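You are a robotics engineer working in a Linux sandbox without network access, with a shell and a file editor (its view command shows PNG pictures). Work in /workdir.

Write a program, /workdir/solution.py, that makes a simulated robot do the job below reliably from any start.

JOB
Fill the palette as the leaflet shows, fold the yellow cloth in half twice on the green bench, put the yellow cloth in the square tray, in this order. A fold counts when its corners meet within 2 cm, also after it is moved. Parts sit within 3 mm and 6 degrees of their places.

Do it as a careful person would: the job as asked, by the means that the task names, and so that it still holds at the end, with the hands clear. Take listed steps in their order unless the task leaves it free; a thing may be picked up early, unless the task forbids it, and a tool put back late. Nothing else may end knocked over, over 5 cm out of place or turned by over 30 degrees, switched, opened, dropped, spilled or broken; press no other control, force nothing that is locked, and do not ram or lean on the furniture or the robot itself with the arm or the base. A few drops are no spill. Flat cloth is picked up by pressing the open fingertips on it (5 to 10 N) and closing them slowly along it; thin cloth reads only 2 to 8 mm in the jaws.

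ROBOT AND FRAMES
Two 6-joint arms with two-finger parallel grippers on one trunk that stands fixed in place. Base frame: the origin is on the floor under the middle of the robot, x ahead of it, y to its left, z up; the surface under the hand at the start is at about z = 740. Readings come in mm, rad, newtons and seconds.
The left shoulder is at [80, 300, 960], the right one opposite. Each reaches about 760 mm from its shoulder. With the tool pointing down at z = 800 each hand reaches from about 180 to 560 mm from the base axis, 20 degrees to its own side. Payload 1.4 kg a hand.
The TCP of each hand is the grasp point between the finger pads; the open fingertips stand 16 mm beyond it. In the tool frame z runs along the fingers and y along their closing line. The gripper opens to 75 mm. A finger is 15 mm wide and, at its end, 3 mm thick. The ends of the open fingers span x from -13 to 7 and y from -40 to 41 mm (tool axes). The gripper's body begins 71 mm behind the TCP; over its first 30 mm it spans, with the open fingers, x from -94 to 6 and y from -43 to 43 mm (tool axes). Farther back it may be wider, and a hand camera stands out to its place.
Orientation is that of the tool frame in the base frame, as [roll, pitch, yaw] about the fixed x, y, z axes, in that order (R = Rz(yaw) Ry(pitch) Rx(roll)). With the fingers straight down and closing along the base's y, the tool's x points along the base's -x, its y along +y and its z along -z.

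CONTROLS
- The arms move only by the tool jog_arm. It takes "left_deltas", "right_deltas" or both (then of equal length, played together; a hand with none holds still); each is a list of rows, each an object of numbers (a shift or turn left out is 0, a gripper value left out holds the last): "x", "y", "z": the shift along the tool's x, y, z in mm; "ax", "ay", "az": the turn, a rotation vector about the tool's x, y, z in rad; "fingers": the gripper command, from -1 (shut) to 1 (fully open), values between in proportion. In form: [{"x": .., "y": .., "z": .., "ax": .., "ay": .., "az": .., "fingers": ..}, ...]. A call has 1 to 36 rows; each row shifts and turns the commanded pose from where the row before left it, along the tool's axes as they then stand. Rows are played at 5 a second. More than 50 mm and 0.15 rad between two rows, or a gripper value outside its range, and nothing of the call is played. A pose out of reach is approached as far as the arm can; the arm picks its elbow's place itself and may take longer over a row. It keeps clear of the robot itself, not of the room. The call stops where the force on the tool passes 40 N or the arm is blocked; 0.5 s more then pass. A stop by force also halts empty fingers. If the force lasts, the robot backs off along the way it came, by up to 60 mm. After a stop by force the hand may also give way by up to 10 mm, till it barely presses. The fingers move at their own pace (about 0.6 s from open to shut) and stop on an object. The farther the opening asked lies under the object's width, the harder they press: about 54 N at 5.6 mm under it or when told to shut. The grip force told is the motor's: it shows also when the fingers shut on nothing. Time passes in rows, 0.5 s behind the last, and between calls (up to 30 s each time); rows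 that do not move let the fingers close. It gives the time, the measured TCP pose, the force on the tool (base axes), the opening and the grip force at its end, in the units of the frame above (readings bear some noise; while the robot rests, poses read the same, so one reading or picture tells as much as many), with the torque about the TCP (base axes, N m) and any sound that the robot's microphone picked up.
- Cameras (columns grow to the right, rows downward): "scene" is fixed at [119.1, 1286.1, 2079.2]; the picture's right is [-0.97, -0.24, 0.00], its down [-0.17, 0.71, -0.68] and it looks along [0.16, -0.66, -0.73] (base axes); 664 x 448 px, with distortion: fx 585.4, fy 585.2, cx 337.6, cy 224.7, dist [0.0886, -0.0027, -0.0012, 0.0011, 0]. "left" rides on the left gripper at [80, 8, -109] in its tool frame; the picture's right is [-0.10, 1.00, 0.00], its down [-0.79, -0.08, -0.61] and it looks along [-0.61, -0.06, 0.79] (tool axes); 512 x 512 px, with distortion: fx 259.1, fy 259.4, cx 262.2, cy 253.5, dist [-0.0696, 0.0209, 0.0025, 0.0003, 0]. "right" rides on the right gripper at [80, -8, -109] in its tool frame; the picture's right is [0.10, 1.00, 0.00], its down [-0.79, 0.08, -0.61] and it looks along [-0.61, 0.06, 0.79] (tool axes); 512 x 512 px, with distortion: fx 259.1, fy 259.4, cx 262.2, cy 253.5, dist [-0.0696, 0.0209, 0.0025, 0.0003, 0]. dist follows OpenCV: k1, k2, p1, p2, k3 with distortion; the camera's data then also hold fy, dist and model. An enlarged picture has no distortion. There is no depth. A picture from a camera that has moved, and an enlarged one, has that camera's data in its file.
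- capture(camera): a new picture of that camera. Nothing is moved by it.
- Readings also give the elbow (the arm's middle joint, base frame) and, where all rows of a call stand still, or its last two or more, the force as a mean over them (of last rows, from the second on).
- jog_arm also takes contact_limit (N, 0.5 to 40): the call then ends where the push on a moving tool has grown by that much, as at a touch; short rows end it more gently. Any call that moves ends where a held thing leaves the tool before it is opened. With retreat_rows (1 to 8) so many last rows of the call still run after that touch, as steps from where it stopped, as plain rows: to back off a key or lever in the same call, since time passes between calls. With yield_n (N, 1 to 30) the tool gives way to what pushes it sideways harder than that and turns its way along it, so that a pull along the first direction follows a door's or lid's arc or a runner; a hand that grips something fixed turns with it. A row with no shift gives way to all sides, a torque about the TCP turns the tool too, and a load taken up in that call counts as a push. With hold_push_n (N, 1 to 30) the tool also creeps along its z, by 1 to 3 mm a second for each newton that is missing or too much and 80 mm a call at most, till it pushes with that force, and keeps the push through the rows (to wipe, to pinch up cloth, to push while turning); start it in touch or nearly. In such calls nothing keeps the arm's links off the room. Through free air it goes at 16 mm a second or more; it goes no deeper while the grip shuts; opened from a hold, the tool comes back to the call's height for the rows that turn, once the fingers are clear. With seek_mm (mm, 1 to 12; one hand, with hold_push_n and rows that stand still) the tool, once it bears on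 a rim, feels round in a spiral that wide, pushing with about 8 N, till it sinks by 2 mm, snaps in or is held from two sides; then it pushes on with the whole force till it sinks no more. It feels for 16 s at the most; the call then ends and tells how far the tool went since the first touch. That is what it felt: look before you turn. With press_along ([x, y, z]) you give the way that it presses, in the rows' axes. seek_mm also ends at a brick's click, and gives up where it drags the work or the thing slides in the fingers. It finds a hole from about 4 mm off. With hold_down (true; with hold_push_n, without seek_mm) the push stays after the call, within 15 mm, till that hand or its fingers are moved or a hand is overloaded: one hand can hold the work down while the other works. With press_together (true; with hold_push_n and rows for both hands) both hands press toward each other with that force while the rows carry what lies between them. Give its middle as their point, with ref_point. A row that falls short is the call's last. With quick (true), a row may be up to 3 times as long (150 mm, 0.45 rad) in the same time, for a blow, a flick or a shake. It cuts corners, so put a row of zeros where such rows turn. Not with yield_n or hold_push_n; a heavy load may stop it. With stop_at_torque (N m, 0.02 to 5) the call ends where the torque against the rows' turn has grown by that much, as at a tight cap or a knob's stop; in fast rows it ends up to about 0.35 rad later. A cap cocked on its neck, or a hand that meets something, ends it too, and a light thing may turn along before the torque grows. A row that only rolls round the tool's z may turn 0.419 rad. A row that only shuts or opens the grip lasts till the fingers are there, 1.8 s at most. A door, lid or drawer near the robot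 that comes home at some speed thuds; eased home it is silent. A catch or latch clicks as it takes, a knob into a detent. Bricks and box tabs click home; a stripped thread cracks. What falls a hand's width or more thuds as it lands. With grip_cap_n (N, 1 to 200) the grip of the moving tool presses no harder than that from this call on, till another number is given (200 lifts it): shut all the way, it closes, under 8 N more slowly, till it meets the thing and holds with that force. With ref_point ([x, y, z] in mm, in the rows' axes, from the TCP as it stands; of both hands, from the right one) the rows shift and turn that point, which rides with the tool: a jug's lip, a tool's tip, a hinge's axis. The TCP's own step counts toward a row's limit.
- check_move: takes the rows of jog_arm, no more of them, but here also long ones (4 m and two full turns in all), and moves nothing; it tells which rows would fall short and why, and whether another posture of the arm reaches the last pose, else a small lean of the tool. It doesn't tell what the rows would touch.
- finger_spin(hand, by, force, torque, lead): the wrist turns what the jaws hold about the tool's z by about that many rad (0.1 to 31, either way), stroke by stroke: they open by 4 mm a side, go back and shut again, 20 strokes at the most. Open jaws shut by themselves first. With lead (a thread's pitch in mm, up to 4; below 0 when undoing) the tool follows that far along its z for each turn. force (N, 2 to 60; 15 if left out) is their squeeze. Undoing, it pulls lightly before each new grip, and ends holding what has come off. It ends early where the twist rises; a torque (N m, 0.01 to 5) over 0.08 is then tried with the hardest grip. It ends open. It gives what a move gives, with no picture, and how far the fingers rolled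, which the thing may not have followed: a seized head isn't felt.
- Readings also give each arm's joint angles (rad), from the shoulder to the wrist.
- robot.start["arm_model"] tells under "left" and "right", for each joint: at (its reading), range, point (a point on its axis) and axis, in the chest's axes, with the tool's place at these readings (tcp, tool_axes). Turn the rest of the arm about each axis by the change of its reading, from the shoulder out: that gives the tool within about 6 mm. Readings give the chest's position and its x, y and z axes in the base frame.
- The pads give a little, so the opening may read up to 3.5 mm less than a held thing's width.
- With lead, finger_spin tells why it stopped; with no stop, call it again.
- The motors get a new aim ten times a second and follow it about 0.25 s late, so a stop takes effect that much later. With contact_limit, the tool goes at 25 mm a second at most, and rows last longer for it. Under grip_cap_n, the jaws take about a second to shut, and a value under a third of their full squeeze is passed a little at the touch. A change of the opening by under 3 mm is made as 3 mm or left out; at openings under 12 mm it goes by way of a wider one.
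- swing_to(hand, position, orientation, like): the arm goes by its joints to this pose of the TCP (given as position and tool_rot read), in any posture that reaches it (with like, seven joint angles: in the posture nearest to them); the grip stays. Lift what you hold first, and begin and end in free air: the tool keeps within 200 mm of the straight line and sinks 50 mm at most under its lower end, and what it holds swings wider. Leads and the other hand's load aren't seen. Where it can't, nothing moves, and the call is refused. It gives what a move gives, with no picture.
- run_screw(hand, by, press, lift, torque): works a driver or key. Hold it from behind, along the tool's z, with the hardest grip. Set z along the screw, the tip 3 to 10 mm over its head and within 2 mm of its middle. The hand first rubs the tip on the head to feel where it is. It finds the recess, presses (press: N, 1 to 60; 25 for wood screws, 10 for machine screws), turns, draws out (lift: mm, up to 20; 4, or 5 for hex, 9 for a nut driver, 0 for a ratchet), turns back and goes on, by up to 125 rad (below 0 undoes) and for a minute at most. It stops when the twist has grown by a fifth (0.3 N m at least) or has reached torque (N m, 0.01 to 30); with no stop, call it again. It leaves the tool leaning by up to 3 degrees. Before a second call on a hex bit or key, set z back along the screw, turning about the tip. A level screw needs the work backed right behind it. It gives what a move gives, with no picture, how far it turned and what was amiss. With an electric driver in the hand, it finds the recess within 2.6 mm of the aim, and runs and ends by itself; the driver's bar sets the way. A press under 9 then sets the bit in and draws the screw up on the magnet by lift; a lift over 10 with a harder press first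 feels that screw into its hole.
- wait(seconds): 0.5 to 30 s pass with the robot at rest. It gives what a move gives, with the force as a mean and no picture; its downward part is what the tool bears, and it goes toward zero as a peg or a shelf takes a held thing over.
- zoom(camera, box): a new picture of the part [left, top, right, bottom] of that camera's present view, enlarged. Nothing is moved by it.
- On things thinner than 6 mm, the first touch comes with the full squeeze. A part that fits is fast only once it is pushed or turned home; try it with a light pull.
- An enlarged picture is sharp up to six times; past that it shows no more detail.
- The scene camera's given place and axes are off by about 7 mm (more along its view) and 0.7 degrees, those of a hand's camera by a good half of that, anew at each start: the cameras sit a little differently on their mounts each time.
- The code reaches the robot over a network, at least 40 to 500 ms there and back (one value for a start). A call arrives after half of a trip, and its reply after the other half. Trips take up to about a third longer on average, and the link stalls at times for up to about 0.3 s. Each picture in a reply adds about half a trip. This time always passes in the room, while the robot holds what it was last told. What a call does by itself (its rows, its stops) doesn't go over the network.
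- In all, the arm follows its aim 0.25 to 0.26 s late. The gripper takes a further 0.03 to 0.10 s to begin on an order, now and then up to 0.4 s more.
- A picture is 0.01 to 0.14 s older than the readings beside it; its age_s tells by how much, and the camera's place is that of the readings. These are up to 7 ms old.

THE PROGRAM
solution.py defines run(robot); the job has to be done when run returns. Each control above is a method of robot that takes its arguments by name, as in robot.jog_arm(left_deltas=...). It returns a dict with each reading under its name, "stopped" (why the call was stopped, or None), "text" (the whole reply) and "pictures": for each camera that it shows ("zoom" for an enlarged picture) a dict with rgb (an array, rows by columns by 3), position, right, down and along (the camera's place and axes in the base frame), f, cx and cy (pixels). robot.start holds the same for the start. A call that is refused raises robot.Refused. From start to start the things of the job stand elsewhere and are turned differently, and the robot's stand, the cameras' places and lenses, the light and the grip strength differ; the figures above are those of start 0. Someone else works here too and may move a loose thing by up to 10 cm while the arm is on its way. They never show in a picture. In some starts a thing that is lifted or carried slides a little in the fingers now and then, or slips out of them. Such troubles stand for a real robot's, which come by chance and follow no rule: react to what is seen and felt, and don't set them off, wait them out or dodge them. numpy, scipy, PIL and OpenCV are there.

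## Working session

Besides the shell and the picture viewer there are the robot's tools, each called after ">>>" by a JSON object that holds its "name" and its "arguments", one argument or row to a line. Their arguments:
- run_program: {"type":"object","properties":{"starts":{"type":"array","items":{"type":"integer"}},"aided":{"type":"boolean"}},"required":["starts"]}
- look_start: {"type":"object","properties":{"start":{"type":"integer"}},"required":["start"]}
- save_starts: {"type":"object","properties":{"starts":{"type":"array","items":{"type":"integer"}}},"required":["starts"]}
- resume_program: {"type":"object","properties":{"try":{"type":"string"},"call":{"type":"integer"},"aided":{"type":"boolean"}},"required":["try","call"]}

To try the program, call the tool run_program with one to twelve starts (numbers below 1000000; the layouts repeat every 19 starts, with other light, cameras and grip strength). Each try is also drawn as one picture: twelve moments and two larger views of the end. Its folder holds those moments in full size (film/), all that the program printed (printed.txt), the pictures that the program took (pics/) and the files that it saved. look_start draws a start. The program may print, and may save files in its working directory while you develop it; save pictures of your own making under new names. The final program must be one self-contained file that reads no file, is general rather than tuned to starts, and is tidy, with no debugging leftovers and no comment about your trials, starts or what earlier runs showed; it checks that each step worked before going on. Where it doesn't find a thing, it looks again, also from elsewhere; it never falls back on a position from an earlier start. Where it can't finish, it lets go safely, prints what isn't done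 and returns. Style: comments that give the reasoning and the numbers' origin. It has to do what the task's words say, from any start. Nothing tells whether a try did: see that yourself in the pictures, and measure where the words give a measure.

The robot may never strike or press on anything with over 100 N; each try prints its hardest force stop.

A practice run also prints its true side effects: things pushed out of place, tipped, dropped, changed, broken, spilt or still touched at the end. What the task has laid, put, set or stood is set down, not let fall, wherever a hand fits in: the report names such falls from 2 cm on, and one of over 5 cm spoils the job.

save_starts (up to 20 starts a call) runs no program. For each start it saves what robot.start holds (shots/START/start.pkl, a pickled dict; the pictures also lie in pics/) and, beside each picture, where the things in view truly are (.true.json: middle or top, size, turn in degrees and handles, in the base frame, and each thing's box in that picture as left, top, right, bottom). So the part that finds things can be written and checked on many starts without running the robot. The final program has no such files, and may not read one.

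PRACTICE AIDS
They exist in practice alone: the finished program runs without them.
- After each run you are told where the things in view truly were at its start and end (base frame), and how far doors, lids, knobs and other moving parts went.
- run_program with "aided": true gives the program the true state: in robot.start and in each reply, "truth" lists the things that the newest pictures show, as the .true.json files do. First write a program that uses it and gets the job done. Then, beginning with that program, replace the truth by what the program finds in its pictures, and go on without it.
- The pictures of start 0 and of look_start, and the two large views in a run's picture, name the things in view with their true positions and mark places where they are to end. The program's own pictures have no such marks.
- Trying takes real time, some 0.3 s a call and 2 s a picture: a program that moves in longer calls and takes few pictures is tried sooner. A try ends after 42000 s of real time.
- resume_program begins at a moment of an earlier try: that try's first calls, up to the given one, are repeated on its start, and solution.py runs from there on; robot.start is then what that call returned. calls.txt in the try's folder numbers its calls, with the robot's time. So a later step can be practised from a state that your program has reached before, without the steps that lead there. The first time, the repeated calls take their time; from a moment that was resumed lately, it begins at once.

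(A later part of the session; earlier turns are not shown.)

```bash
cd /workdir; ls; wc -l src/*.py exp/*.py
```

```text
__pycache__
cal
exp
mk.sh
pics
runs
shots
solution.py
src
start0
v
   336 src/10_base.py
   163 src/20_view.py
   244 src/30_calib.py
   185 src/35_bench.py
   225 src/40_pans.py
   315 src/45_fill.py
    50 src/50_tray.py
   159 src/60_clothsee.py
   305 src/70_fold.py
    16 exp/an1.py
    10 exp/an10.py
    16 exp/an11.py
    15 exp/an12.py
     9 exp/an13.py
    17 exp/an14.py
    24 exp/an15.py
    29 exp/an2.py
    25 exp/an20.py
    10 exp/an21.py
     9 exp/an22.py
    12 exp/an23.py
    16 exp/an3.py
    20 exp/an4.py
    18 exp/an5.py
    12 exp/an6.py
    21 exp/an7.py
    22 exp/an8.py
    21 exp/an9.py
    80 exp/base.py
    28 exp/cl.py
    79 exp/dev.py
    19 exp/e1.py
     8 exp/e10.py
    20 exp/e11.py
    57 exp/e12.py
    33 exp/e13.py
    53 exp/e14.py
    23 exp/e2.py
    33 exp/e3.py
    36 exp/e4.py
    26 exp/e5.py
    32 exp/e6.py
    15 exp/e7.py
    36 exp/e8.py
    24 exp/e9.py
     9 exp/lay.py
    20 exp/lay2.py
    10 exp/names.py
    16 exp/off.py
    22 exp/pal_geo.py
    26 exp/pans_dev.py
    25 exp/rounds.py
    14 exp/sheet.py
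    10 exp/show.py
    13 exp/t1.py
    20 exp/t2.py
    66 exp/vis.py
  3157 total
```

```bash
cd /workdir; cat src/70_fold.py
```

```text
# ------------------------------------------------------------------ spreading and folding the cloth

PRESS = 7.0  # N, within the 5 to 10 that flat cloth needs
# At a tip of the cloth the outer finger stands on the bench beyond it and ploughs it into the jaws.
TIP_OPENING, TIP_MIDDLE = 42.0, 15.0
HIGH = BENCH + SIDE + 5  # where the hands hold a hanging cloth
PARTINGS = np.array([level(angle) for angle in np.pi / 2 + np.arange(-1.2, 1.21, 0.15)])
# More lean toward the other hand, lean away from the robot, and the share of the turn that is given up.
EASINGS = sorted(((lean, out, back) for lean in np.arange(0, 0.8, 0.1) for out in np.arange(0, 1.0, 0.1) for back in (0, 0.5, 1)),
                 key=lambda easing: easing[0] + easing[1] + 0.3 * easing[2])


def extents(arm, T):
    """How far a hand and its arm's shoulder reach toward the other arm's side, for each of the PARTINGS."""
    along = arm.side * np.vstack([apply(T, HAND), arm.base]) @ PARTINGS.T
    along[-1] -= 70
    return -along.min(0)


class Folder:
    """Spreads the cloth between palette and tray, folds it twice and lays it in the tray."""

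    def __init__(self, rig, palette):
        self.rig, self.palette = rig, palette
        self.bench = self.tray = self.tray_home = self.cloth = None
        self.place = None  # the middle of the spread cloth
        self.tried = []

    # ---- making room

    def make_room(self):
        """Chooses where the cloth is to lie, and slides the tray out of the way."""
        for _ in range(3):
            bench = self.bench = survey(self.rig, self.palette)
            self.tray = find_tray(bench.views)
            self.tray_home = self.tray if self.tray_home is None else self.tray_home
            points = bench.grid.points(BENCH)
            x = max(bench.near + 35, 280) + SIDE / 2
            off_tray = np.abs(apply(inverse(self.tray), points)[..., :2]).max(2) > TRAY_HALF + 25
            things = bench.palette | bench.large | ndimage.binary_opening(bench.wood & off_tray & (bench.to_cloth > 12), iterations=4)
            things |= DEV_PANS(points)
            beside = points[things & (abs(points[..., 0] - x) < SIDE / 2 + 10) & (points[..., 1] > 0) & (points[..., 0] > bench.near + 15)]
            left, right = beside[:, 1].min(initial=400) - SIDE / 2 - 25, tray_corners(self.tray)[:, 1].max() + SIDE / 2 + 35
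            self.place = np.array([x, min(left, np.clip(right, 0, 20)), BENCH])
            note('room', self.place, round(left), round(right), 'tray', self.tray[:3, 3])
            if self.place[1] >= right:
                return
            slide_tray(self.rig, bench, self.tray, np.array([0, self.place[1] - right - 20, 0]))
        raise Disturbed("the tray doesn't make way")

    # ---- taking hold

    def stances_at(self, arm, tips, across):
        """The poses in which the fingers come down beside the palette and the tray."""
        for cost, T in stances(self.bench, arm, tips, across):
            fingers = apply(T, finger_points(TIP_OPENING))
            on_palette = within(*apply(inverse(self.palette), fingers).T[:2], np.add(PALETTE_HALF, 3))
            on_wall = abs(np.abs(apply(inverse(self.tray), fingers)[:, :2]).max(1) - TRAY_HALF + 3) < 8
            if not (on_palette | on_wall).any():
                yield cost, T

    def apart(self, lefts, rights, gap=35):
        """Of stances for the two hands, the cheapest pair that leaves a gap between them: (cost, {arm: pose})."""
        if not lefts or not rights:
            return np.inf, None
        reach = [np.array([extents(arm, T) for _, T in each]) for arm, each in zip(self.rig.arms, (lefts, rights))]
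        cost = np.add.outer([c for c, _ in lefts], [c for c, _ in rights])
        cost[(reach[0][:, None] + reach[1][None]).min(2) > -gap] = np.inf
        i, j = np.unravel_index(cost.argmin(), cost.shape)
        return cost[i, j], dict(zip(self.rig.arms, (lefts[i][1], rights[j][1])))

    def catch(self, arm, T, corner):
        """Pinches a tip of the cloth, after a close look at it, till the jaws hold it."""
        rig, other, point = self.rig, self.rig.other(arm), corner.point
        for attempt in range(4):
            if (extents(arm, T) + extents(other, other.pose)).min() > -10:
                raise Disturbed("the hands are in each other's way")
            rig.move(arm, above(arm, BENCH + 35 + max(0, corner.height), T), opening=TIP_OPENING)
            seen = sight_corner(rig, arm, point, corner.inward, 35 if attempt else 28) if corner.height < 7 else None
            note('  sight', arm.name, point, None if seen is None else seen - point, 'true', min(own() - point, key=norm))
            if seen is not None and self.bench.allows(arm, shifted(T, seen - point), BENCH + 25, 0.03):
                T, point = shifted(T, seen - point), seen
            pinch(rig, {arm: T}, TIP_OPENING, PRESS)
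            slid, w0 = tips_of(arm.pose) - tips_of(T), arm.width
            rig.play({arm: [above(arm, BENCH + 22, arm.pose)]}, step=10)
            DEV_TRIAL(arm, corner, point, corner.inward, attempt=attempt, layers=1, outer=-6, open=42, force=PRESS, slid=slid @ corner.inward, zp=slid[2], w0=w0, lean=np.arccos(-T[2, 2]))
            if arm.width > 1.2:
                return
            rig.fingers([arm], 30, 2)
            rig.move(arm, above(arm, BENCH + 40, arm.pose), step=15)
        raise Disturbed("the jaws don't catch the cloth")

    def come_over(self, grips, opening):
        """Brings the hands from their own sides to 7 cm over poses ({arm: pose})."""
        wide = {arm: arm.within_reach(shifted(T, [0, arm.side * 50, 110])) for arm, T in grips.items()}
        self.rig.move_both({arm: [above(arm), wide[arm], above(arm, BENCH + 70, T)] for arm, T in grips.items()}, opening=opening)

    def take(self, grips, corners):
        """Pinches the cloth at poses ({arm: pose}) on corners ({arm: Corner})."""
        self.come_over(grips, TIP_OPENING)
        for arm in sorted(grips, key=lambda arm: corners[arm].doubt):
            self.catch(arm, grips[arm], corners[arm])

    def let_go(self, arms):
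        self.rig.fingers(arms, 30, 2)
        self.rig.move_both({arm: [above(arm, tips_of(arm.pose)[2] + 45, arm.pose)] for arm in arms}, step=20)

    def put_down(self):
        """After a mishap: lowers what the hands still hold onto the middle of the bench, and lets go of it."""
        rig = self.rig
        holding = [arm for arm in rig.arms if arm.opening == 0 and arm.width > 0.3]
        if any(tips_of(arm.pose)[2] > BENCH + 60 for arm in holding):
            half = np.clip(self.span() / 2, 70, 120)
            self.carry((self.place[0] - 60, half, BENCH + 230), (self.place[0] + 100, half, BENCH + 30))
        self.let_go(rig.arms)

    def span(self):
        return norm(tips_of(self.rig.left.pose) - tips_of(self.rig.right.pose))

    def held_at(self, x, half, z, lean=0.4, turn=0.0):
        """Both hands' poses with the cloth between them; they face each other, but for a turn away from the robot."""
        poses = {}
        for arm in self.rig.arms:
            tips = np.array([x, self.place[1] + arm.side * half, z])
            options = (on_tips(tips, rot_y(-out) @ hand_down(-arm.side * (np.pi / 2 - turn * (1 - back)), lean + more)) for more, out, back in EASINGS)
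            poses[arm] = next((T for T in options if self.bench.allows(arm, T, BENCH + 38, 0.06)
                               and (arm.side * (apply(T, HAND)[:, 1] - self.place[1])).min() > 18), None)
        if any(T is None for T in poses.values()):
            raise Disturbed("the cloth's place is out of reach")
        return poses

    def carry(self, *stations, step=25):
        stations = [self.held_at(*station) for station in stations]
        self.rig.move_both({arm: [poses[arm] for poses in stations] for arm in self.rig.arms}, step=step, loaded=True)
        if min(arm.width for arm in self.rig.arms) < 0.3:
            note('   slipped', [arm.width for arm in self.rig.arms])

    # ---- spreading

    def ways_to(self, arm, corner, turns=(0, 0.4, -0.4, 0.8, -0.8)):
        return [(cost + 0.9 * abs(turn), T) for turn in turns
                for cost, T in self.stances_at(arm, corner.point + corner.inward * TIP_MIDDLE, heading(corner.inward) + turn)]

    def grips_for(self, left, right, ways):
        """The cheapest stances at two corners. Each hand has to face the other's corner, or the edge between them twists."""
        sides = []
        for arm, own, other in ((self.rig.left, left, right), (self.rig.right, right, left)):
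            facing = [level(yaw_of(T)) @ unit(other.point - own.point) for _, T in ways[arm, own]]
            sides.append([(cost + np.interp(face, [-0.4, 0.3], [2, 0]), T) for (cost, T), face in zip(ways[arm, own], facing)])
        return self.apart(*sides)

    def best_pair(self, cloth):
        """The two tips that most likely are neighbouring corners: their stances, and the tips; or None."""
        corners = sorted(cloth.corners, key=lambda corner: corner.doubt)[:7]
        ways = {(arm, corner): self.ways_to(arm, corner) for corner in corners for arm in self.rig.arms}
        best = (np.inf, None)
        for left, right in ((a, b) for a in corners for b in corners if norm(a.point - b.point) > 110):
            cost, grips = self.grips_for(left, right, ways)
            line = right.point - left.point
            # Neighbours are at most a side apart, and have most of the cloth on one side of their line.
            share = np.mean((cloth.points - left.point) @ np.cross(UP, line) > 0)
            cost = 0.6 * cost + 7 * min(share, 1 - share) + 4 * (norm(line) > SIDE + 20) + 0.8 * abs(wrap(heading(line) + np.pi / 2))
            for corner in (left, right):
                cost += np.interp(corner.doubt, [0.5, 2, 8], [0, 1.3, 2.2]) - norm(corner.point - cloth.middle) / 100
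                # What has just been held, or wouldn't be caught, is left alone unless it lies well.
                cost += sum(0.8 * (norm(corner.point - point) < 45) for point in self.tried) * np.clip(corner.doubt - 0.5, 0.5, 1)
            if cost < best[0]:
                best = (cost, (grips, dict(zip(self.rig.arms, (left, right)))))
        return best[1]

    def spread(self, grips, corners):
        """Hangs the cloth from two tips, draws it taut and lays it out."""
        rig = self.rig
        self.take(grips, corners)
        # The corners only fall flat if the cloth trails on the side of the fingers that stood on it.
        inner = [arm.side * np.sign(T[:3, 1] @ corners[arm].inward) for arm, T in grips.items()]
        way = -1 if min(inner) > 0 else 1

        def at(along):
            return self.place[0] + way * (along - SIDE / 2)

        half, middle = np.clip(self.span() / 2 - 8, 60, 115), np.mean([tips_of(arm.pose) for arm in rig.arms], axis=0)
        rig.move_both({arm: [above(arm, BENCH + 70, arm.pose)] for arm in rig.arms}, step=25)
        self.carry((np.clip(middle[0], 330, 480), half, BENCH + 190), (at(50), half, HIGH, 0.7), step=35)
        # The joints give about 1.5 mm a newton, so hands that stay 5 mm behind pull with some 3 N.
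        while half - self.span() / 2 < 5.5 and half < 150:
            half += 13
            self.carry((at(50), half, HIGH, 0.7))
            note('   stretch', round(half), round(self.span() / 2, 1))
        half = self.span() / 2
        report('  hang'); note('  half', round(half), 'way', way, inner); scene_at(rig, np.array([at(50), self.place[1], BENCH + 170]), 520)
        self.carry((at(-20), half, HIGH, 0.7), (at(-5), half, HIGH - 22, 0.7), (at(120), half, HIGH - 145, 0.6),
                   (at(225), half, BENCH + 65, 0.35, 0.4 * way), (at(280), half - 1, BENCH + 20, 0.15, 0.75 * way), step=30)
        self.tried = [tips_of(arm.pose) + [15 * way, arm.side * 15, -20] for arm in rig.arms]
        report('  laid'); note('   tips', [tips_of(arm.pose) for arm in rig.arms])
        self.let_go(rig.arms)

    # ---- folding

    def off_middle(self, arm, T, way, band):
        """How far along `way` the middle between the cloth's two ends lies from the fingertips' place at a pose."""
        ends = ends_of_cloth(self.rig.look(arm), tips_of(T), way, band)
        note('   ends', arm.name, None if ends is None else np.array(ends), 'true', DEV_ENDS(arm, T, way), 'log', len(LOG) - 1)
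        return None if ends is None else (ends[1] - ends[0]) / 2

    def pinch_middle(self, grips, way, bands, layers):
        """Pinches up a ridge that halves the cloth along `way`, at poses ({arm: pose}), and checks both halves' lengths."""
        rig = self.rig
        opening, force = DEV_MIDDLE(layers)
        self.come_over(grips, opening)
        wanting = dict(grips)
        for attempt in range(5):
            for arm, T in wanting.items():
                wanting[arm] = shifted(T, way * np.clip(self.off_middle(arm, T, way, bands[arm]) or 0, -40, 40))
            pinch(rig, {arm: shifted(T, UP * 1.5 * layers) for arm, T in wanting.items()}, opening, force)
            slid = {arm: tips_of(arm.pose) - tips_of(T) for arm, T in wanting.items()}; w0 = {arm: arm.width for arm in wanting}
            rig.play({arm: [above(arm, BENCH + 35, arm.pose)] for arm in wanting}, step=12)
            for arm, T in list(wanting.items()):
                off = self.off_middle(arm, arm.pose, way, bands[arm])
                note('  MIDDLE', layers, arm.name, attempt, opening, force, 'slid', slid[arm], 'w', w0[arm], arm.width, 'off', off and round(off, 1))
                if arm.width > 1.4 * layers and (attempt > 2 or abs(off or 0) < 3.5 + attempt):
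                    del wanting[arm]
                else:
                    # A new pinch beside the old crease isn't drawn into it.
                    wanting[arm] = shifted(T, level(yaw_of(T)) * (16 if layers == 1 else 16 * (-1) ** attempt * (attempt + 1)) * (arm.width > 0.5))
            if not wanting:
                return
            rig.play({arm: [shifted(arm.pose, UP * (BENCH + 14 - tips_of(arm.pose)[2]))] for arm in wanting}, step=12)
            rig.fingers(list(wanting), opening, 2)
            rig.move_both({arm: [above(arm, BENCH + 70, arm.pose), above(arm, BENCH + 70, T)] for arm, T in wanting.items()}, step=25)
        raise Disturbed("the jaws don't catch the cloth")

    def fold_once(self, frame):
        """Lifts the flat cloth by the middles of its left and right edges, and lays it down doubled."""
        rig = self.rig
        ends = {rig.left: (frame[2] + frame[3]) / 2, rig.right: (frame[0] + frame[1]) / 2}
        leftward = unit(ends[rig.left] - ends[rig.right])
        grips = {arm: on_tips(end - arm.side * leftward * DEV_INSET(), hand_down(heading(-arm.side * leftward), 0.1)) for arm, end in ends.items()}
        self.pinch_middle(grips, np.cross(leftward, UP), {rig.left: (-200, -5), rig.right: (5, 200)}, 1)
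        half, end = self.span() / 2 + 1, self.place[0] - 10
        rig.move_both({arm: [above(arm, BENCH + 110, arm.pose)] for arm in rig.arms}, step=25)
        for trial in range(3):
            self.carry((end - 30, half, BENCH + 160, 0.1), (end - 166, half, BENCH + 160, 0.1))
            report('  hang'); trial or scene_at(rig, np.array([end - 166, self.place[1], BENCH + 90]), 420)
            self.carry(*[(end - back, half, BENCH + up, 0.1) for back, up in LAYING], step=DEV_SPEED(trial))
            report('  laid'); note('   log', len(LOG)); [rig.look(arm) for arm in rig.arms]
            if DEV_GOOD(1): break
        self.let_go(rig.arms)

    def trailing(self, tips, way, pitch):
        """The right hand's pose with its fingertips at a point, drawing the cloth along `way`."""
        arm = self.rig.right
        for lean in np.arange(0, 1.0, 0.05):
            T = on_tips(tips, hand_down(heading(way) + np.pi / 2, lean, heading(tips - arm.base)))
            T = on_tips(tips, rot(np.cross(UP, way) * pitch) @ T[:3, :3])
            if arm.slack(T) > 0.06:
                return T
        raise Disturbed("a point is out of reach")

    def fold_again(self, frame):
        """Lifts the doubled cloth by its middle, and lays it down in front of the tray with the new fold toward it."""
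        rig, arm = self.rig, self.rig.right
        rightward = unit(frame[0] + frame[1] - frame[2] - frame[3])
        middle = frame.mean(0) + np.cross(UP, rightward) * DEV_BIAS()
        rig.move(rig.left, above(rig.left), parked(rig.left))
        self.pinch_middle({arm: self.trailing(middle, rightward, 0)}, rightward, {arm: (-50, 50)}, 2)
        way = -self.tray[:3, 1]
        end = at_height(self.tray[:3, 3] - way * (TRAY_HALF + 75), BENCH)
        rig.move(arm, self.trailing(at_height(tips_of(arm.pose), BENCH + 160), rightward, 0), step=25)
        pitch = DEV_PITCH()
        for trial in range(3):
            rig.move(arm, self.trailing(end - way * 60 + UP * 165, way, 0), self.trailing(end - way * 166 + UP * 165, way, 0), step=25)
            report('  hang'); trial or (scene_at(rig, tips_of(arm.pose) - UP * 70, 380), DEV_SIDE_LOOK(rig, tips_of(arm.pose) - UP * 80))
            rig.move(arm, *[self.trailing(end - way * back + UP * (up + 3), way, pitch * (1 - up / 145)) for back, up in LAYING], step=DEV_SPEED(trial))
            report('  laid'); note('   log', len(LOG)); rig.look(arm)
            if DEV_GOOD(2): break
        self.let_go([arm])

    def put_in_tray(self, frame):
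        """Takes the folded cloth by its last fold, and draws it over the tray's wall."""
        rig, arm = self.rig, self.rig.right
        ahead = unit(frame[0] + frame[1] - frame[2] - frame[3])
        edge = (frame[0] + frame[1]) / 2
        for attempt in range(4):
            inside, opening, tilt, least = DEV_EDGE(attempt)
            T = self.trailing(edge - ahead * inside + UP * 8, ahead, -tilt)
            rig.move(arm, above(arm, BENCH + 70), above(arm, BENCH + 70, T), opening=opening)
            pinch(rig, {arm: T}, opening, PRESS)
            note('  EDGE', inside, opening, tilt, 'slid', tips_of(arm.pose) - tips_of(T), 'w', arm.width); report('  pinched'); rig.look(arm)
            if arm.width > least:
                break
            self.let_go([arm])
        way, start, high = -self.tray[:3, 1], tips_of(arm.pose), DEV_HIGH()
        end = self.tray[:3, 3] + way * (76 - inside - 3)
        wall = at_height(self.tray[:3, 3] - way * TRAY_HALF, BENCH + high)
        rig.move(arm, self.trailing(at_height(start + ahead * 15, BENCH + 60), ahead, 0.2), self.trailing(wall, way, 0.4), step=20)
        report('  wall'); scene_at(rig, tips_of(arm.pose) - UP * 40, 420)
        rig.move(arm, self.trailing(at_height(end - way * (high - 20), BENCH + high), way, 0.4), self.trailing(end + UP * 20, way, 0.3), step=22)
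        report('  laid'); rig.look(arm)
        self.let_go([arm])


LAYING = ((146, 145), (101, 120), (36, 60), (0, 18))
```

```bash
cd /workdir; cat src/10_base.py
```

```text
import cv2
import numpy as np
from scipy import ndimage
from scipy.optimize import least_squares
from scipy.spatial.transform import Rotation

# Lengths are in mm and angles in rad. A pose is a 4 x 4 matrix in the base frame.
DEG = np.pi / 180
UP = np.array([0.0, 0.0, 1.0])
BENCH = 740.0  # height of the bench top; the calibration takes it as its datum


class GiveUp(Exception):
    """A step can't be done."""


class Disturbed(Exception):
    """A move didn't run as planned; the step has to look again and start over."""


# ------------------------------------------------------------------ geometry

def rot_x(a):
    c, s = np.cos(a), np.sin(a)
    return np.array([[1, 0, 0], [0, c, -s], [0, s, c]])


def rot_y(a):
    c, s = np.cos(a), np.sin(a)
    return np.array([[c, 0, s], [0, 1, 0], [-s, 0, c]])


def rot_z(a):
    c, s = np.cos(a), np.sin(a)
    return np.array([[c, -s, 0], [s, c, 0], [0, 0, 1]])


def rot(vector):
    return cv2.Rodrigues(np.array(vector, float))[0]


def rot_vector(R):
    return Rotation.from_matrix(R).as_rotvec()


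def pose(p=(0, 0, 0), R=np.eye(3)):
    T = np.eye(4)
    T[:3, :3], T[:3, 3] = R, p
    return T


def inverse(T):
    return pose(-T[:3, :3].T @ T[:3, 3], T[:3, :3].T)


def apply(T, points):
    return np.asarray(points, float) @ T[:3, :3].T + T[:3, 3]


def shifted(T, by):
    return pose(T[:3, 3] + by, T[:3, :3])


def norm(v):
    return np.linalg.norm(v, axis=-1)


def unit(v):
    v = np.asarray(v, float)
    return v / np.maximum(norm(v), 1e-9)[..., None]


def heading(v):
    return np.arctan2(v[1], v[0])


def level(angle):
    """The level unit vector with that heading."""
    return np.array([np.cos(angle), np.sin(angle), 0.0])


def wrap(angle):
    return (angle + np.pi) % (2 * np.pi) - np.pi


def at_height(xy, z):
    return np.array([xy[0], xy[1], z], float)


def hand_down(yaw, lean=0.0, toward=None):
    """Fingers down with the camera looking along `yaw`, then leant so that they point `toward` a heading."""
    toward = yaw if toward is None else toward
    return rot_z(toward) @ rot_y(-lean) @ rot_z(yaw - toward) @ rot_y(np.pi)


# ------------------------------------------------------------------ the arms

# Link lengths of robot.start["arm_model"], brought to zero angles. Joints: base yaw, three
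# parallel pitches, wrist yaw, roll. The left arm is the mirror image of the right one.
UPPER_ARM, FOREARM, WRIST, SHOULDER_OUT = 264.0, np.array([-60.0, 0, 245.0]), 74.0, 20.0
WRIST_TO_TCP = np.array([44.0, 0, 166.3])
# The joints' ranges; the elbow's begins where the arm is straight (0.24 rad).
JOINT_LOW = np.array([-2.5, -1.53, 0.30, -1.53, -1.53, -2.05])
JOINT_HIGH = np.array([2.5, 2.05, 3.05, 1.53, 1.53, 2.05])
ROW_MM, ROW_RAD, CALL_ROWS = 45.0, 0.135, 36  # just inside the limits of jog_arm
ROW_JOINT = 0.16  # what a joint follows in one row without falling behind
JAW = 75.0
# What the calibration expects of an arm (see Arm.set_errors), and the spread about it.
USUAL_ERRORS = np.r_[np.zeros(6), np.array([0.3, 0.1, 0.9]) * DEG, np.zeros(9)]
ERROR_SPREAD = np.r_[np.array([0.7, 0.6, 0.6, 2.0, 2.0, 3.0, 0.3, 0.3, 0.3]) * DEG,
                     np.full(3, 4.0), np.full(3, 0.4 * DEG), np.full(3, 4.0)]
# Outermost points of a hand (tool axes): open fingertips, finger roots, body, camera, wrist motors.
HAND = np.array([[x, side * y, z] for side in (-1, 1) for x, y, z in
                 [(6, 40, 16), (-4, 40, 16), (10, 68, -68), (-94, 68, -68), (98, 22, -95), (98, 22, -130),
                  (-95, 45, -170), (5, 45, -170), (-95, 45, -280), (5, 45, -280)]], float)


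class Arm:
    """Kinematics of one arm, and the map between the poses that are read and the true ones."""

    def __init__(self, name, start):
        self.name = name
        self.side = 1 if name == "left" else -1
        self.base = np.array([60.0, 300.0 * self.side, 960.0])
        self.update(start)
        self.aim = self.read                # the commanded pose, in the terms of the readings
        self.opening = self.width           # the commanded opening
        self.given_mount = inverse(self.read) @ camera_pose(start["pictures"][name])
        self.white_balance = np.ones(3, np.float32)
        self.set_errors(USUAL_ERRORS)
        self.lens = View(start["pictures"][name], self)

    def update(self, reply):
        turn = Rotation.from_euler("xyz", reply[self.name + "_tool_rot"]).as_matrix()
        self.read = pose(reply[self.name + "_position"], turn)
        self.width = reply[self.name + "_gripper_width"]
        self.force = np.array(reply[self.name + "_ft_force"])

    def set_errors(self, errors):
        """Six joint zero errors, three sags, the camera's shift and turn, and the TCP's error amid its work space."""
        self.errors = errors
        middle = self.joints(pose(self.base + [330, 0, -160], hand_down(0)))
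        self.offset = errors[15:18] + (self.forward(middle) - self.forward(middle + self.bend(middle)))[:3, 3]
        self.mount = pose(self.given_mount[:3, 3] + errors[9:12], rot(errors[12:15]) @ self.given_mount[:3, :3])

    def bend(self, q):
        """How far the links stand from their motors: a zero error, and a sag that grows with the lever."""
        upper, fore, hand = np.sin(q[1]), np.sin(q[1] + q[2] - 0.24), np.sin(q[1] + q[2] + q[3])
        levers = [0, upper + 0.6 * fore + 0.2 * hand - 0.8, fore + 0.3 * hand - 0.9, hand, 0, 0]
        return self.errors[:6] + np.r_[0, self.errors[6:9], 0, 0] * levers

    def forward(self, q):
        pitch = np.cumsum(q[1:4])
        wrist = (rot_y(pitch[0]) @ UP * UPPER_ARM + rot_y(pitch[1]) @ FOREARM
                 + rot_y(pitch[2]) @ UP * WRIST + [SHOULDER_OUT, 0, 0])
        R = rot_z(q[0]) @ rot_y(pitch[2]) @ rot_x(q[4]) @ rot_z(q[5])
        return pose(self.base + rot_z(q[0]) @ wrist + R @ WRIST_TO_TCP, R)

    def joints(self, T):
        """The elbow-up joint angles of a pose; too far away, they are those of the straight arm."""
        wrist = T[:3, 3] - T[:3, :3] @ WRIST_TO_TCP - self.base
        yaw = heading(wrist)
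        M = rot_z(-yaw) @ T[:3, :3]
        pitch = np.arctan2(M[0, 2], M[2, 2]) % (2 * np.pi)
        out = norm(wrist[:2]) - SHOULDER_OUT - WRIST * np.sin(pitch)
        up = wrist[2] - WRIST * np.cos(pitch)
        fore = norm(FOREARM)
        bow = np.arccos(np.clip((out ** 2 + up ** 2 - UPPER_ARM ** 2 - fore ** 2) / (2 * UPPER_ARM * fore), -1, 1))
        shoulder = np.arctan2(out, up) - np.arctan2(fore * np.sin(bow), UPPER_ARM + fore * np.cos(bow))
        elbow = bow + np.arctan2(-FOREARM[0], FOREARM[2])
        return np.array([yaw, shoulder, elbow, pitch - shoulder - elbow,
                         -np.arcsin(np.clip(M[1, 2], -1, 1)), np.arctan2(M[1, 0], M[1, 1])])

    def true_of(self, read):
        q = self.joints(read)
        return shifted(self.forward(q + self.bend(q)), self.offset)

    def motors_for(self, T):
        q = self.joints(shifted(T, -self.offset))
        return q - self.bend(q - self.bend(q))

    def slack(self, T):
        """How far (rad) the nearest joint is from its end at a true pose; below 0 it is out of reach."""
        q = self.joints(shifted(T, -self.offset))
        if q[2] < JOINT_LOW[2]:
            return -1.0
        both = np.array([q, q - self.bend(q)])  # the links have their stops, the motors their ranges
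        return min((both - JOINT_LOW).min(), (JOINT_HIGH - both).min())

    def within_reach(self, T):
        """A waypoint in free air, or the nearest that the joints allow."""
        if self.slack(T) > 0.02:
            return T
        q = np.clip(self.joints(shifted(T, -self.offset)), JOINT_LOW + 0.12, JOINT_HIGH - 0.12)
        return shifted(self.forward(q), self.offset)

    @property
    def pose(self):
        return self.true_of(self.read)

    @property
    def goal(self):
        """The true pose that the present command stands for."""
        return self.true_of(self.aim)

    def between(self, start, q_end, share):
        """A straight line for the TCP, with the turn of a move by joints, which never winds the wrist up."""
        q_start = self.joints(start)
        by_joints = self.forward(q_start + share * (q_end - q_start))
        straight = pose((1 - share) * start[:3, 3] + share * self.forward(q_end)[:3, 3], by_joints[:3, :3])
        for part in np.linspace(1, 0, 11):
            T = shifted(by_joints, part * (straight[:3, 3] - by_joints[:3, 3]))
            q = self.joints(T)
            if np.all(q > JOINT_LOW) and np.all(q < JOINT_HIGH):
                break
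        return T


class Rig:
    """The robot: moves in true poses, and pictures with true camera poses."""

    def __init__(self, robot):
        self.robot = robot
        self.left, self.right = Arm("left", robot.start), Arm("right", robot.start)
        self.arms = (self.left, self.right)

    def other(self, arm):
        return self.right if arm is self.left else self.left

    def take(self, reply):
        for arm in self.arms:
            arm.update(reply)
        return reply

    def wait(self, seconds=0.5):
        self.take(self.robot.wait(seconds=seconds))

    def send(self, rows, **options):
        """Plays rows ({arm: list}); gives why they were stopped, or None."""
        for first in range(0, len(next(iter(rows.values()))), CALL_ROWS):
            deltas = {arm.name + "_deltas": part[first:first + CALL_ROWS] for arm, part in rows.items()}
            reply = self.take(self.robot.jog_arm(**deltas, **options))
            if reply["stopped"] or "out of reach" in reply["text"]:
                return reply["stopped"] or "the hand fell short"
        return None

    def play(self, paths, step=ROW_MM, opening=None, loaded=False, **options):
        """Moves the arms together through true poses ({arm: [poses]}), `step` mm a row at most.

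        `loaded` tells that the hands are meant to end held back by something.
        """
        aims = {arm: [arm.aim] for arm in paths}
        for ends in zip(*paths.values()):
            if any(arm.slack(T) < 0 for arm, T in zip(paths, ends)):
                raise Disturbed("a pose is out of reach")
            goals = [arm.motors_for(T) for arm, T in zip(paths, ends)]
            count = 1
            while True:
                legs = [[aims[arm][-1]] + [arm.between(aims[arm][-1], q, (i + 1) / count) for i in range(count)]
                        for arm, q in zip(paths, goals)]
                steps = [inverse(a) @ b for leg in legs for a, b in zip(leg, leg[1:])]
                turns = [np.abs(np.diff([arm.joints(T) for T in leg], axis=0)).max() for arm, leg in zip(paths, legs)]
                excess = max(max(norm(d[:3, 3]) / step, norm(rot_vector(d[:3, :3])) / ROW_RAD) for d in steps)
                excess = max(excess, min(max(turns) / ROW_JOINT, 30 / count))
                if excess <= 1:
                    break
                count = int(np.ceil(count * excess))
            for arm, leg in zip(paths, legs):
                aims[arm] += leg[1:]
        rows = {}
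        for arm, chain in aims.items():
            if opening is not None:
                arm.opening = opening
            steps = [inverse(a) @ b for a, b in zip(chain, chain[1:])]
            rows[arm] = [dict(zip(("x", "y", "z", "ax", "ay", "az", "fingers"),
                                  map(float, [*d[:3, 3], *rot_vector(d[:3, :3]), finger_command(arm.opening)])))
                         for d in steps]
        stopped = self.send(rows, **options)
        for arm, chain in aims.items():
            # The robot doesn't tell its command, and shifts it at stops and after pressing. In free
            # air the tool rests within 5 mm of it, so the readings draw the belief back.
            miss = inverse(chain[-1]) @ arm.read
            share = 1.0 if stopped else 0.0 if loaded else 1.0 if norm(miss[:3, 3]) > 7 else 0.4
            arm.aim = chain[-1] @ pose(share * miss[:3, 3], rot(share * rot_vector(miss[:3, :3])))
        return stopped

    def move_both(self, paths, **options):
        stopped = self.play(paths, **options)
        if stopped:
            raise Disturbed(stopped)

    def move(self, arm, *path, **options):
        self.move_both({arm: list(path)}, **options)

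    def settle(self, goals, within=1.5, tries=4):
        """Takes out what the joints' friction leaves between the hands and their poses ({arm: pose})."""
        for _ in range(tries):
            off = {arm: [T] for arm, T in goals.items() if norm(T[:3, 3] - arm.pose[:3, 3]) > within}
            if not off:
                return
            for arm in off:
                arm.aim = arm.read
            self.move_both(off)

    def fingers(self, arms, opening, rows=1, **options):
        """Brings the jaws to an opening, evenly over so many rows."""
        steps = {arm: [{"fingers": finger_command(w)} for w in np.linspace(arm.opening, opening, rows + 1)[1:]] for arm in arms}
        for arm in arms:
            arm.opening = opening
        return self.send(steps, **options)

    def look(self, arm, point=None, span=None):
        """A picture of a hand's camera; with a point, enlarged so that it is `span` mm wide there."""
        for _ in range(5):
            if point is None:
                picture = self.robot.capture(camera=arm.name)["pictures"][arm.name]
            else:
                local = apply(inverse(arm.pose @ arm.mount), point)
                half = np.clip(span / 2 * arm.lens.focal[0] / norm(local), 43, 255)
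                middle = np.clip(arm.lens.pixels(local), half, 512 - half)
                box = [int(v) for v in (*(middle - half), *(middle + half))]
                picture = self.robot.zoom(camera=arm.name, box=box)["pictures"]["zoom"]
            before, arm.read = arm.read, camera_pose(picture) @ inverse(arm.given_mount)
            # A picture is older than its pose, so it only counts if the arm has been at rest.
            if norm(arm.read[:3, 3] - before[:3, 3]) < 0.6:
                break
        return View(picture, arm)


def finger_command(opening):
    return float(np.clip(2 * opening / JAW - 1, -1, 1))


def camera_pose(picture):
    axes = np.column_stack([picture["right"], picture["down"], picture["along"]])
    return pose(picture["position"], Rotation.from_matrix(axes).as_matrix())
```

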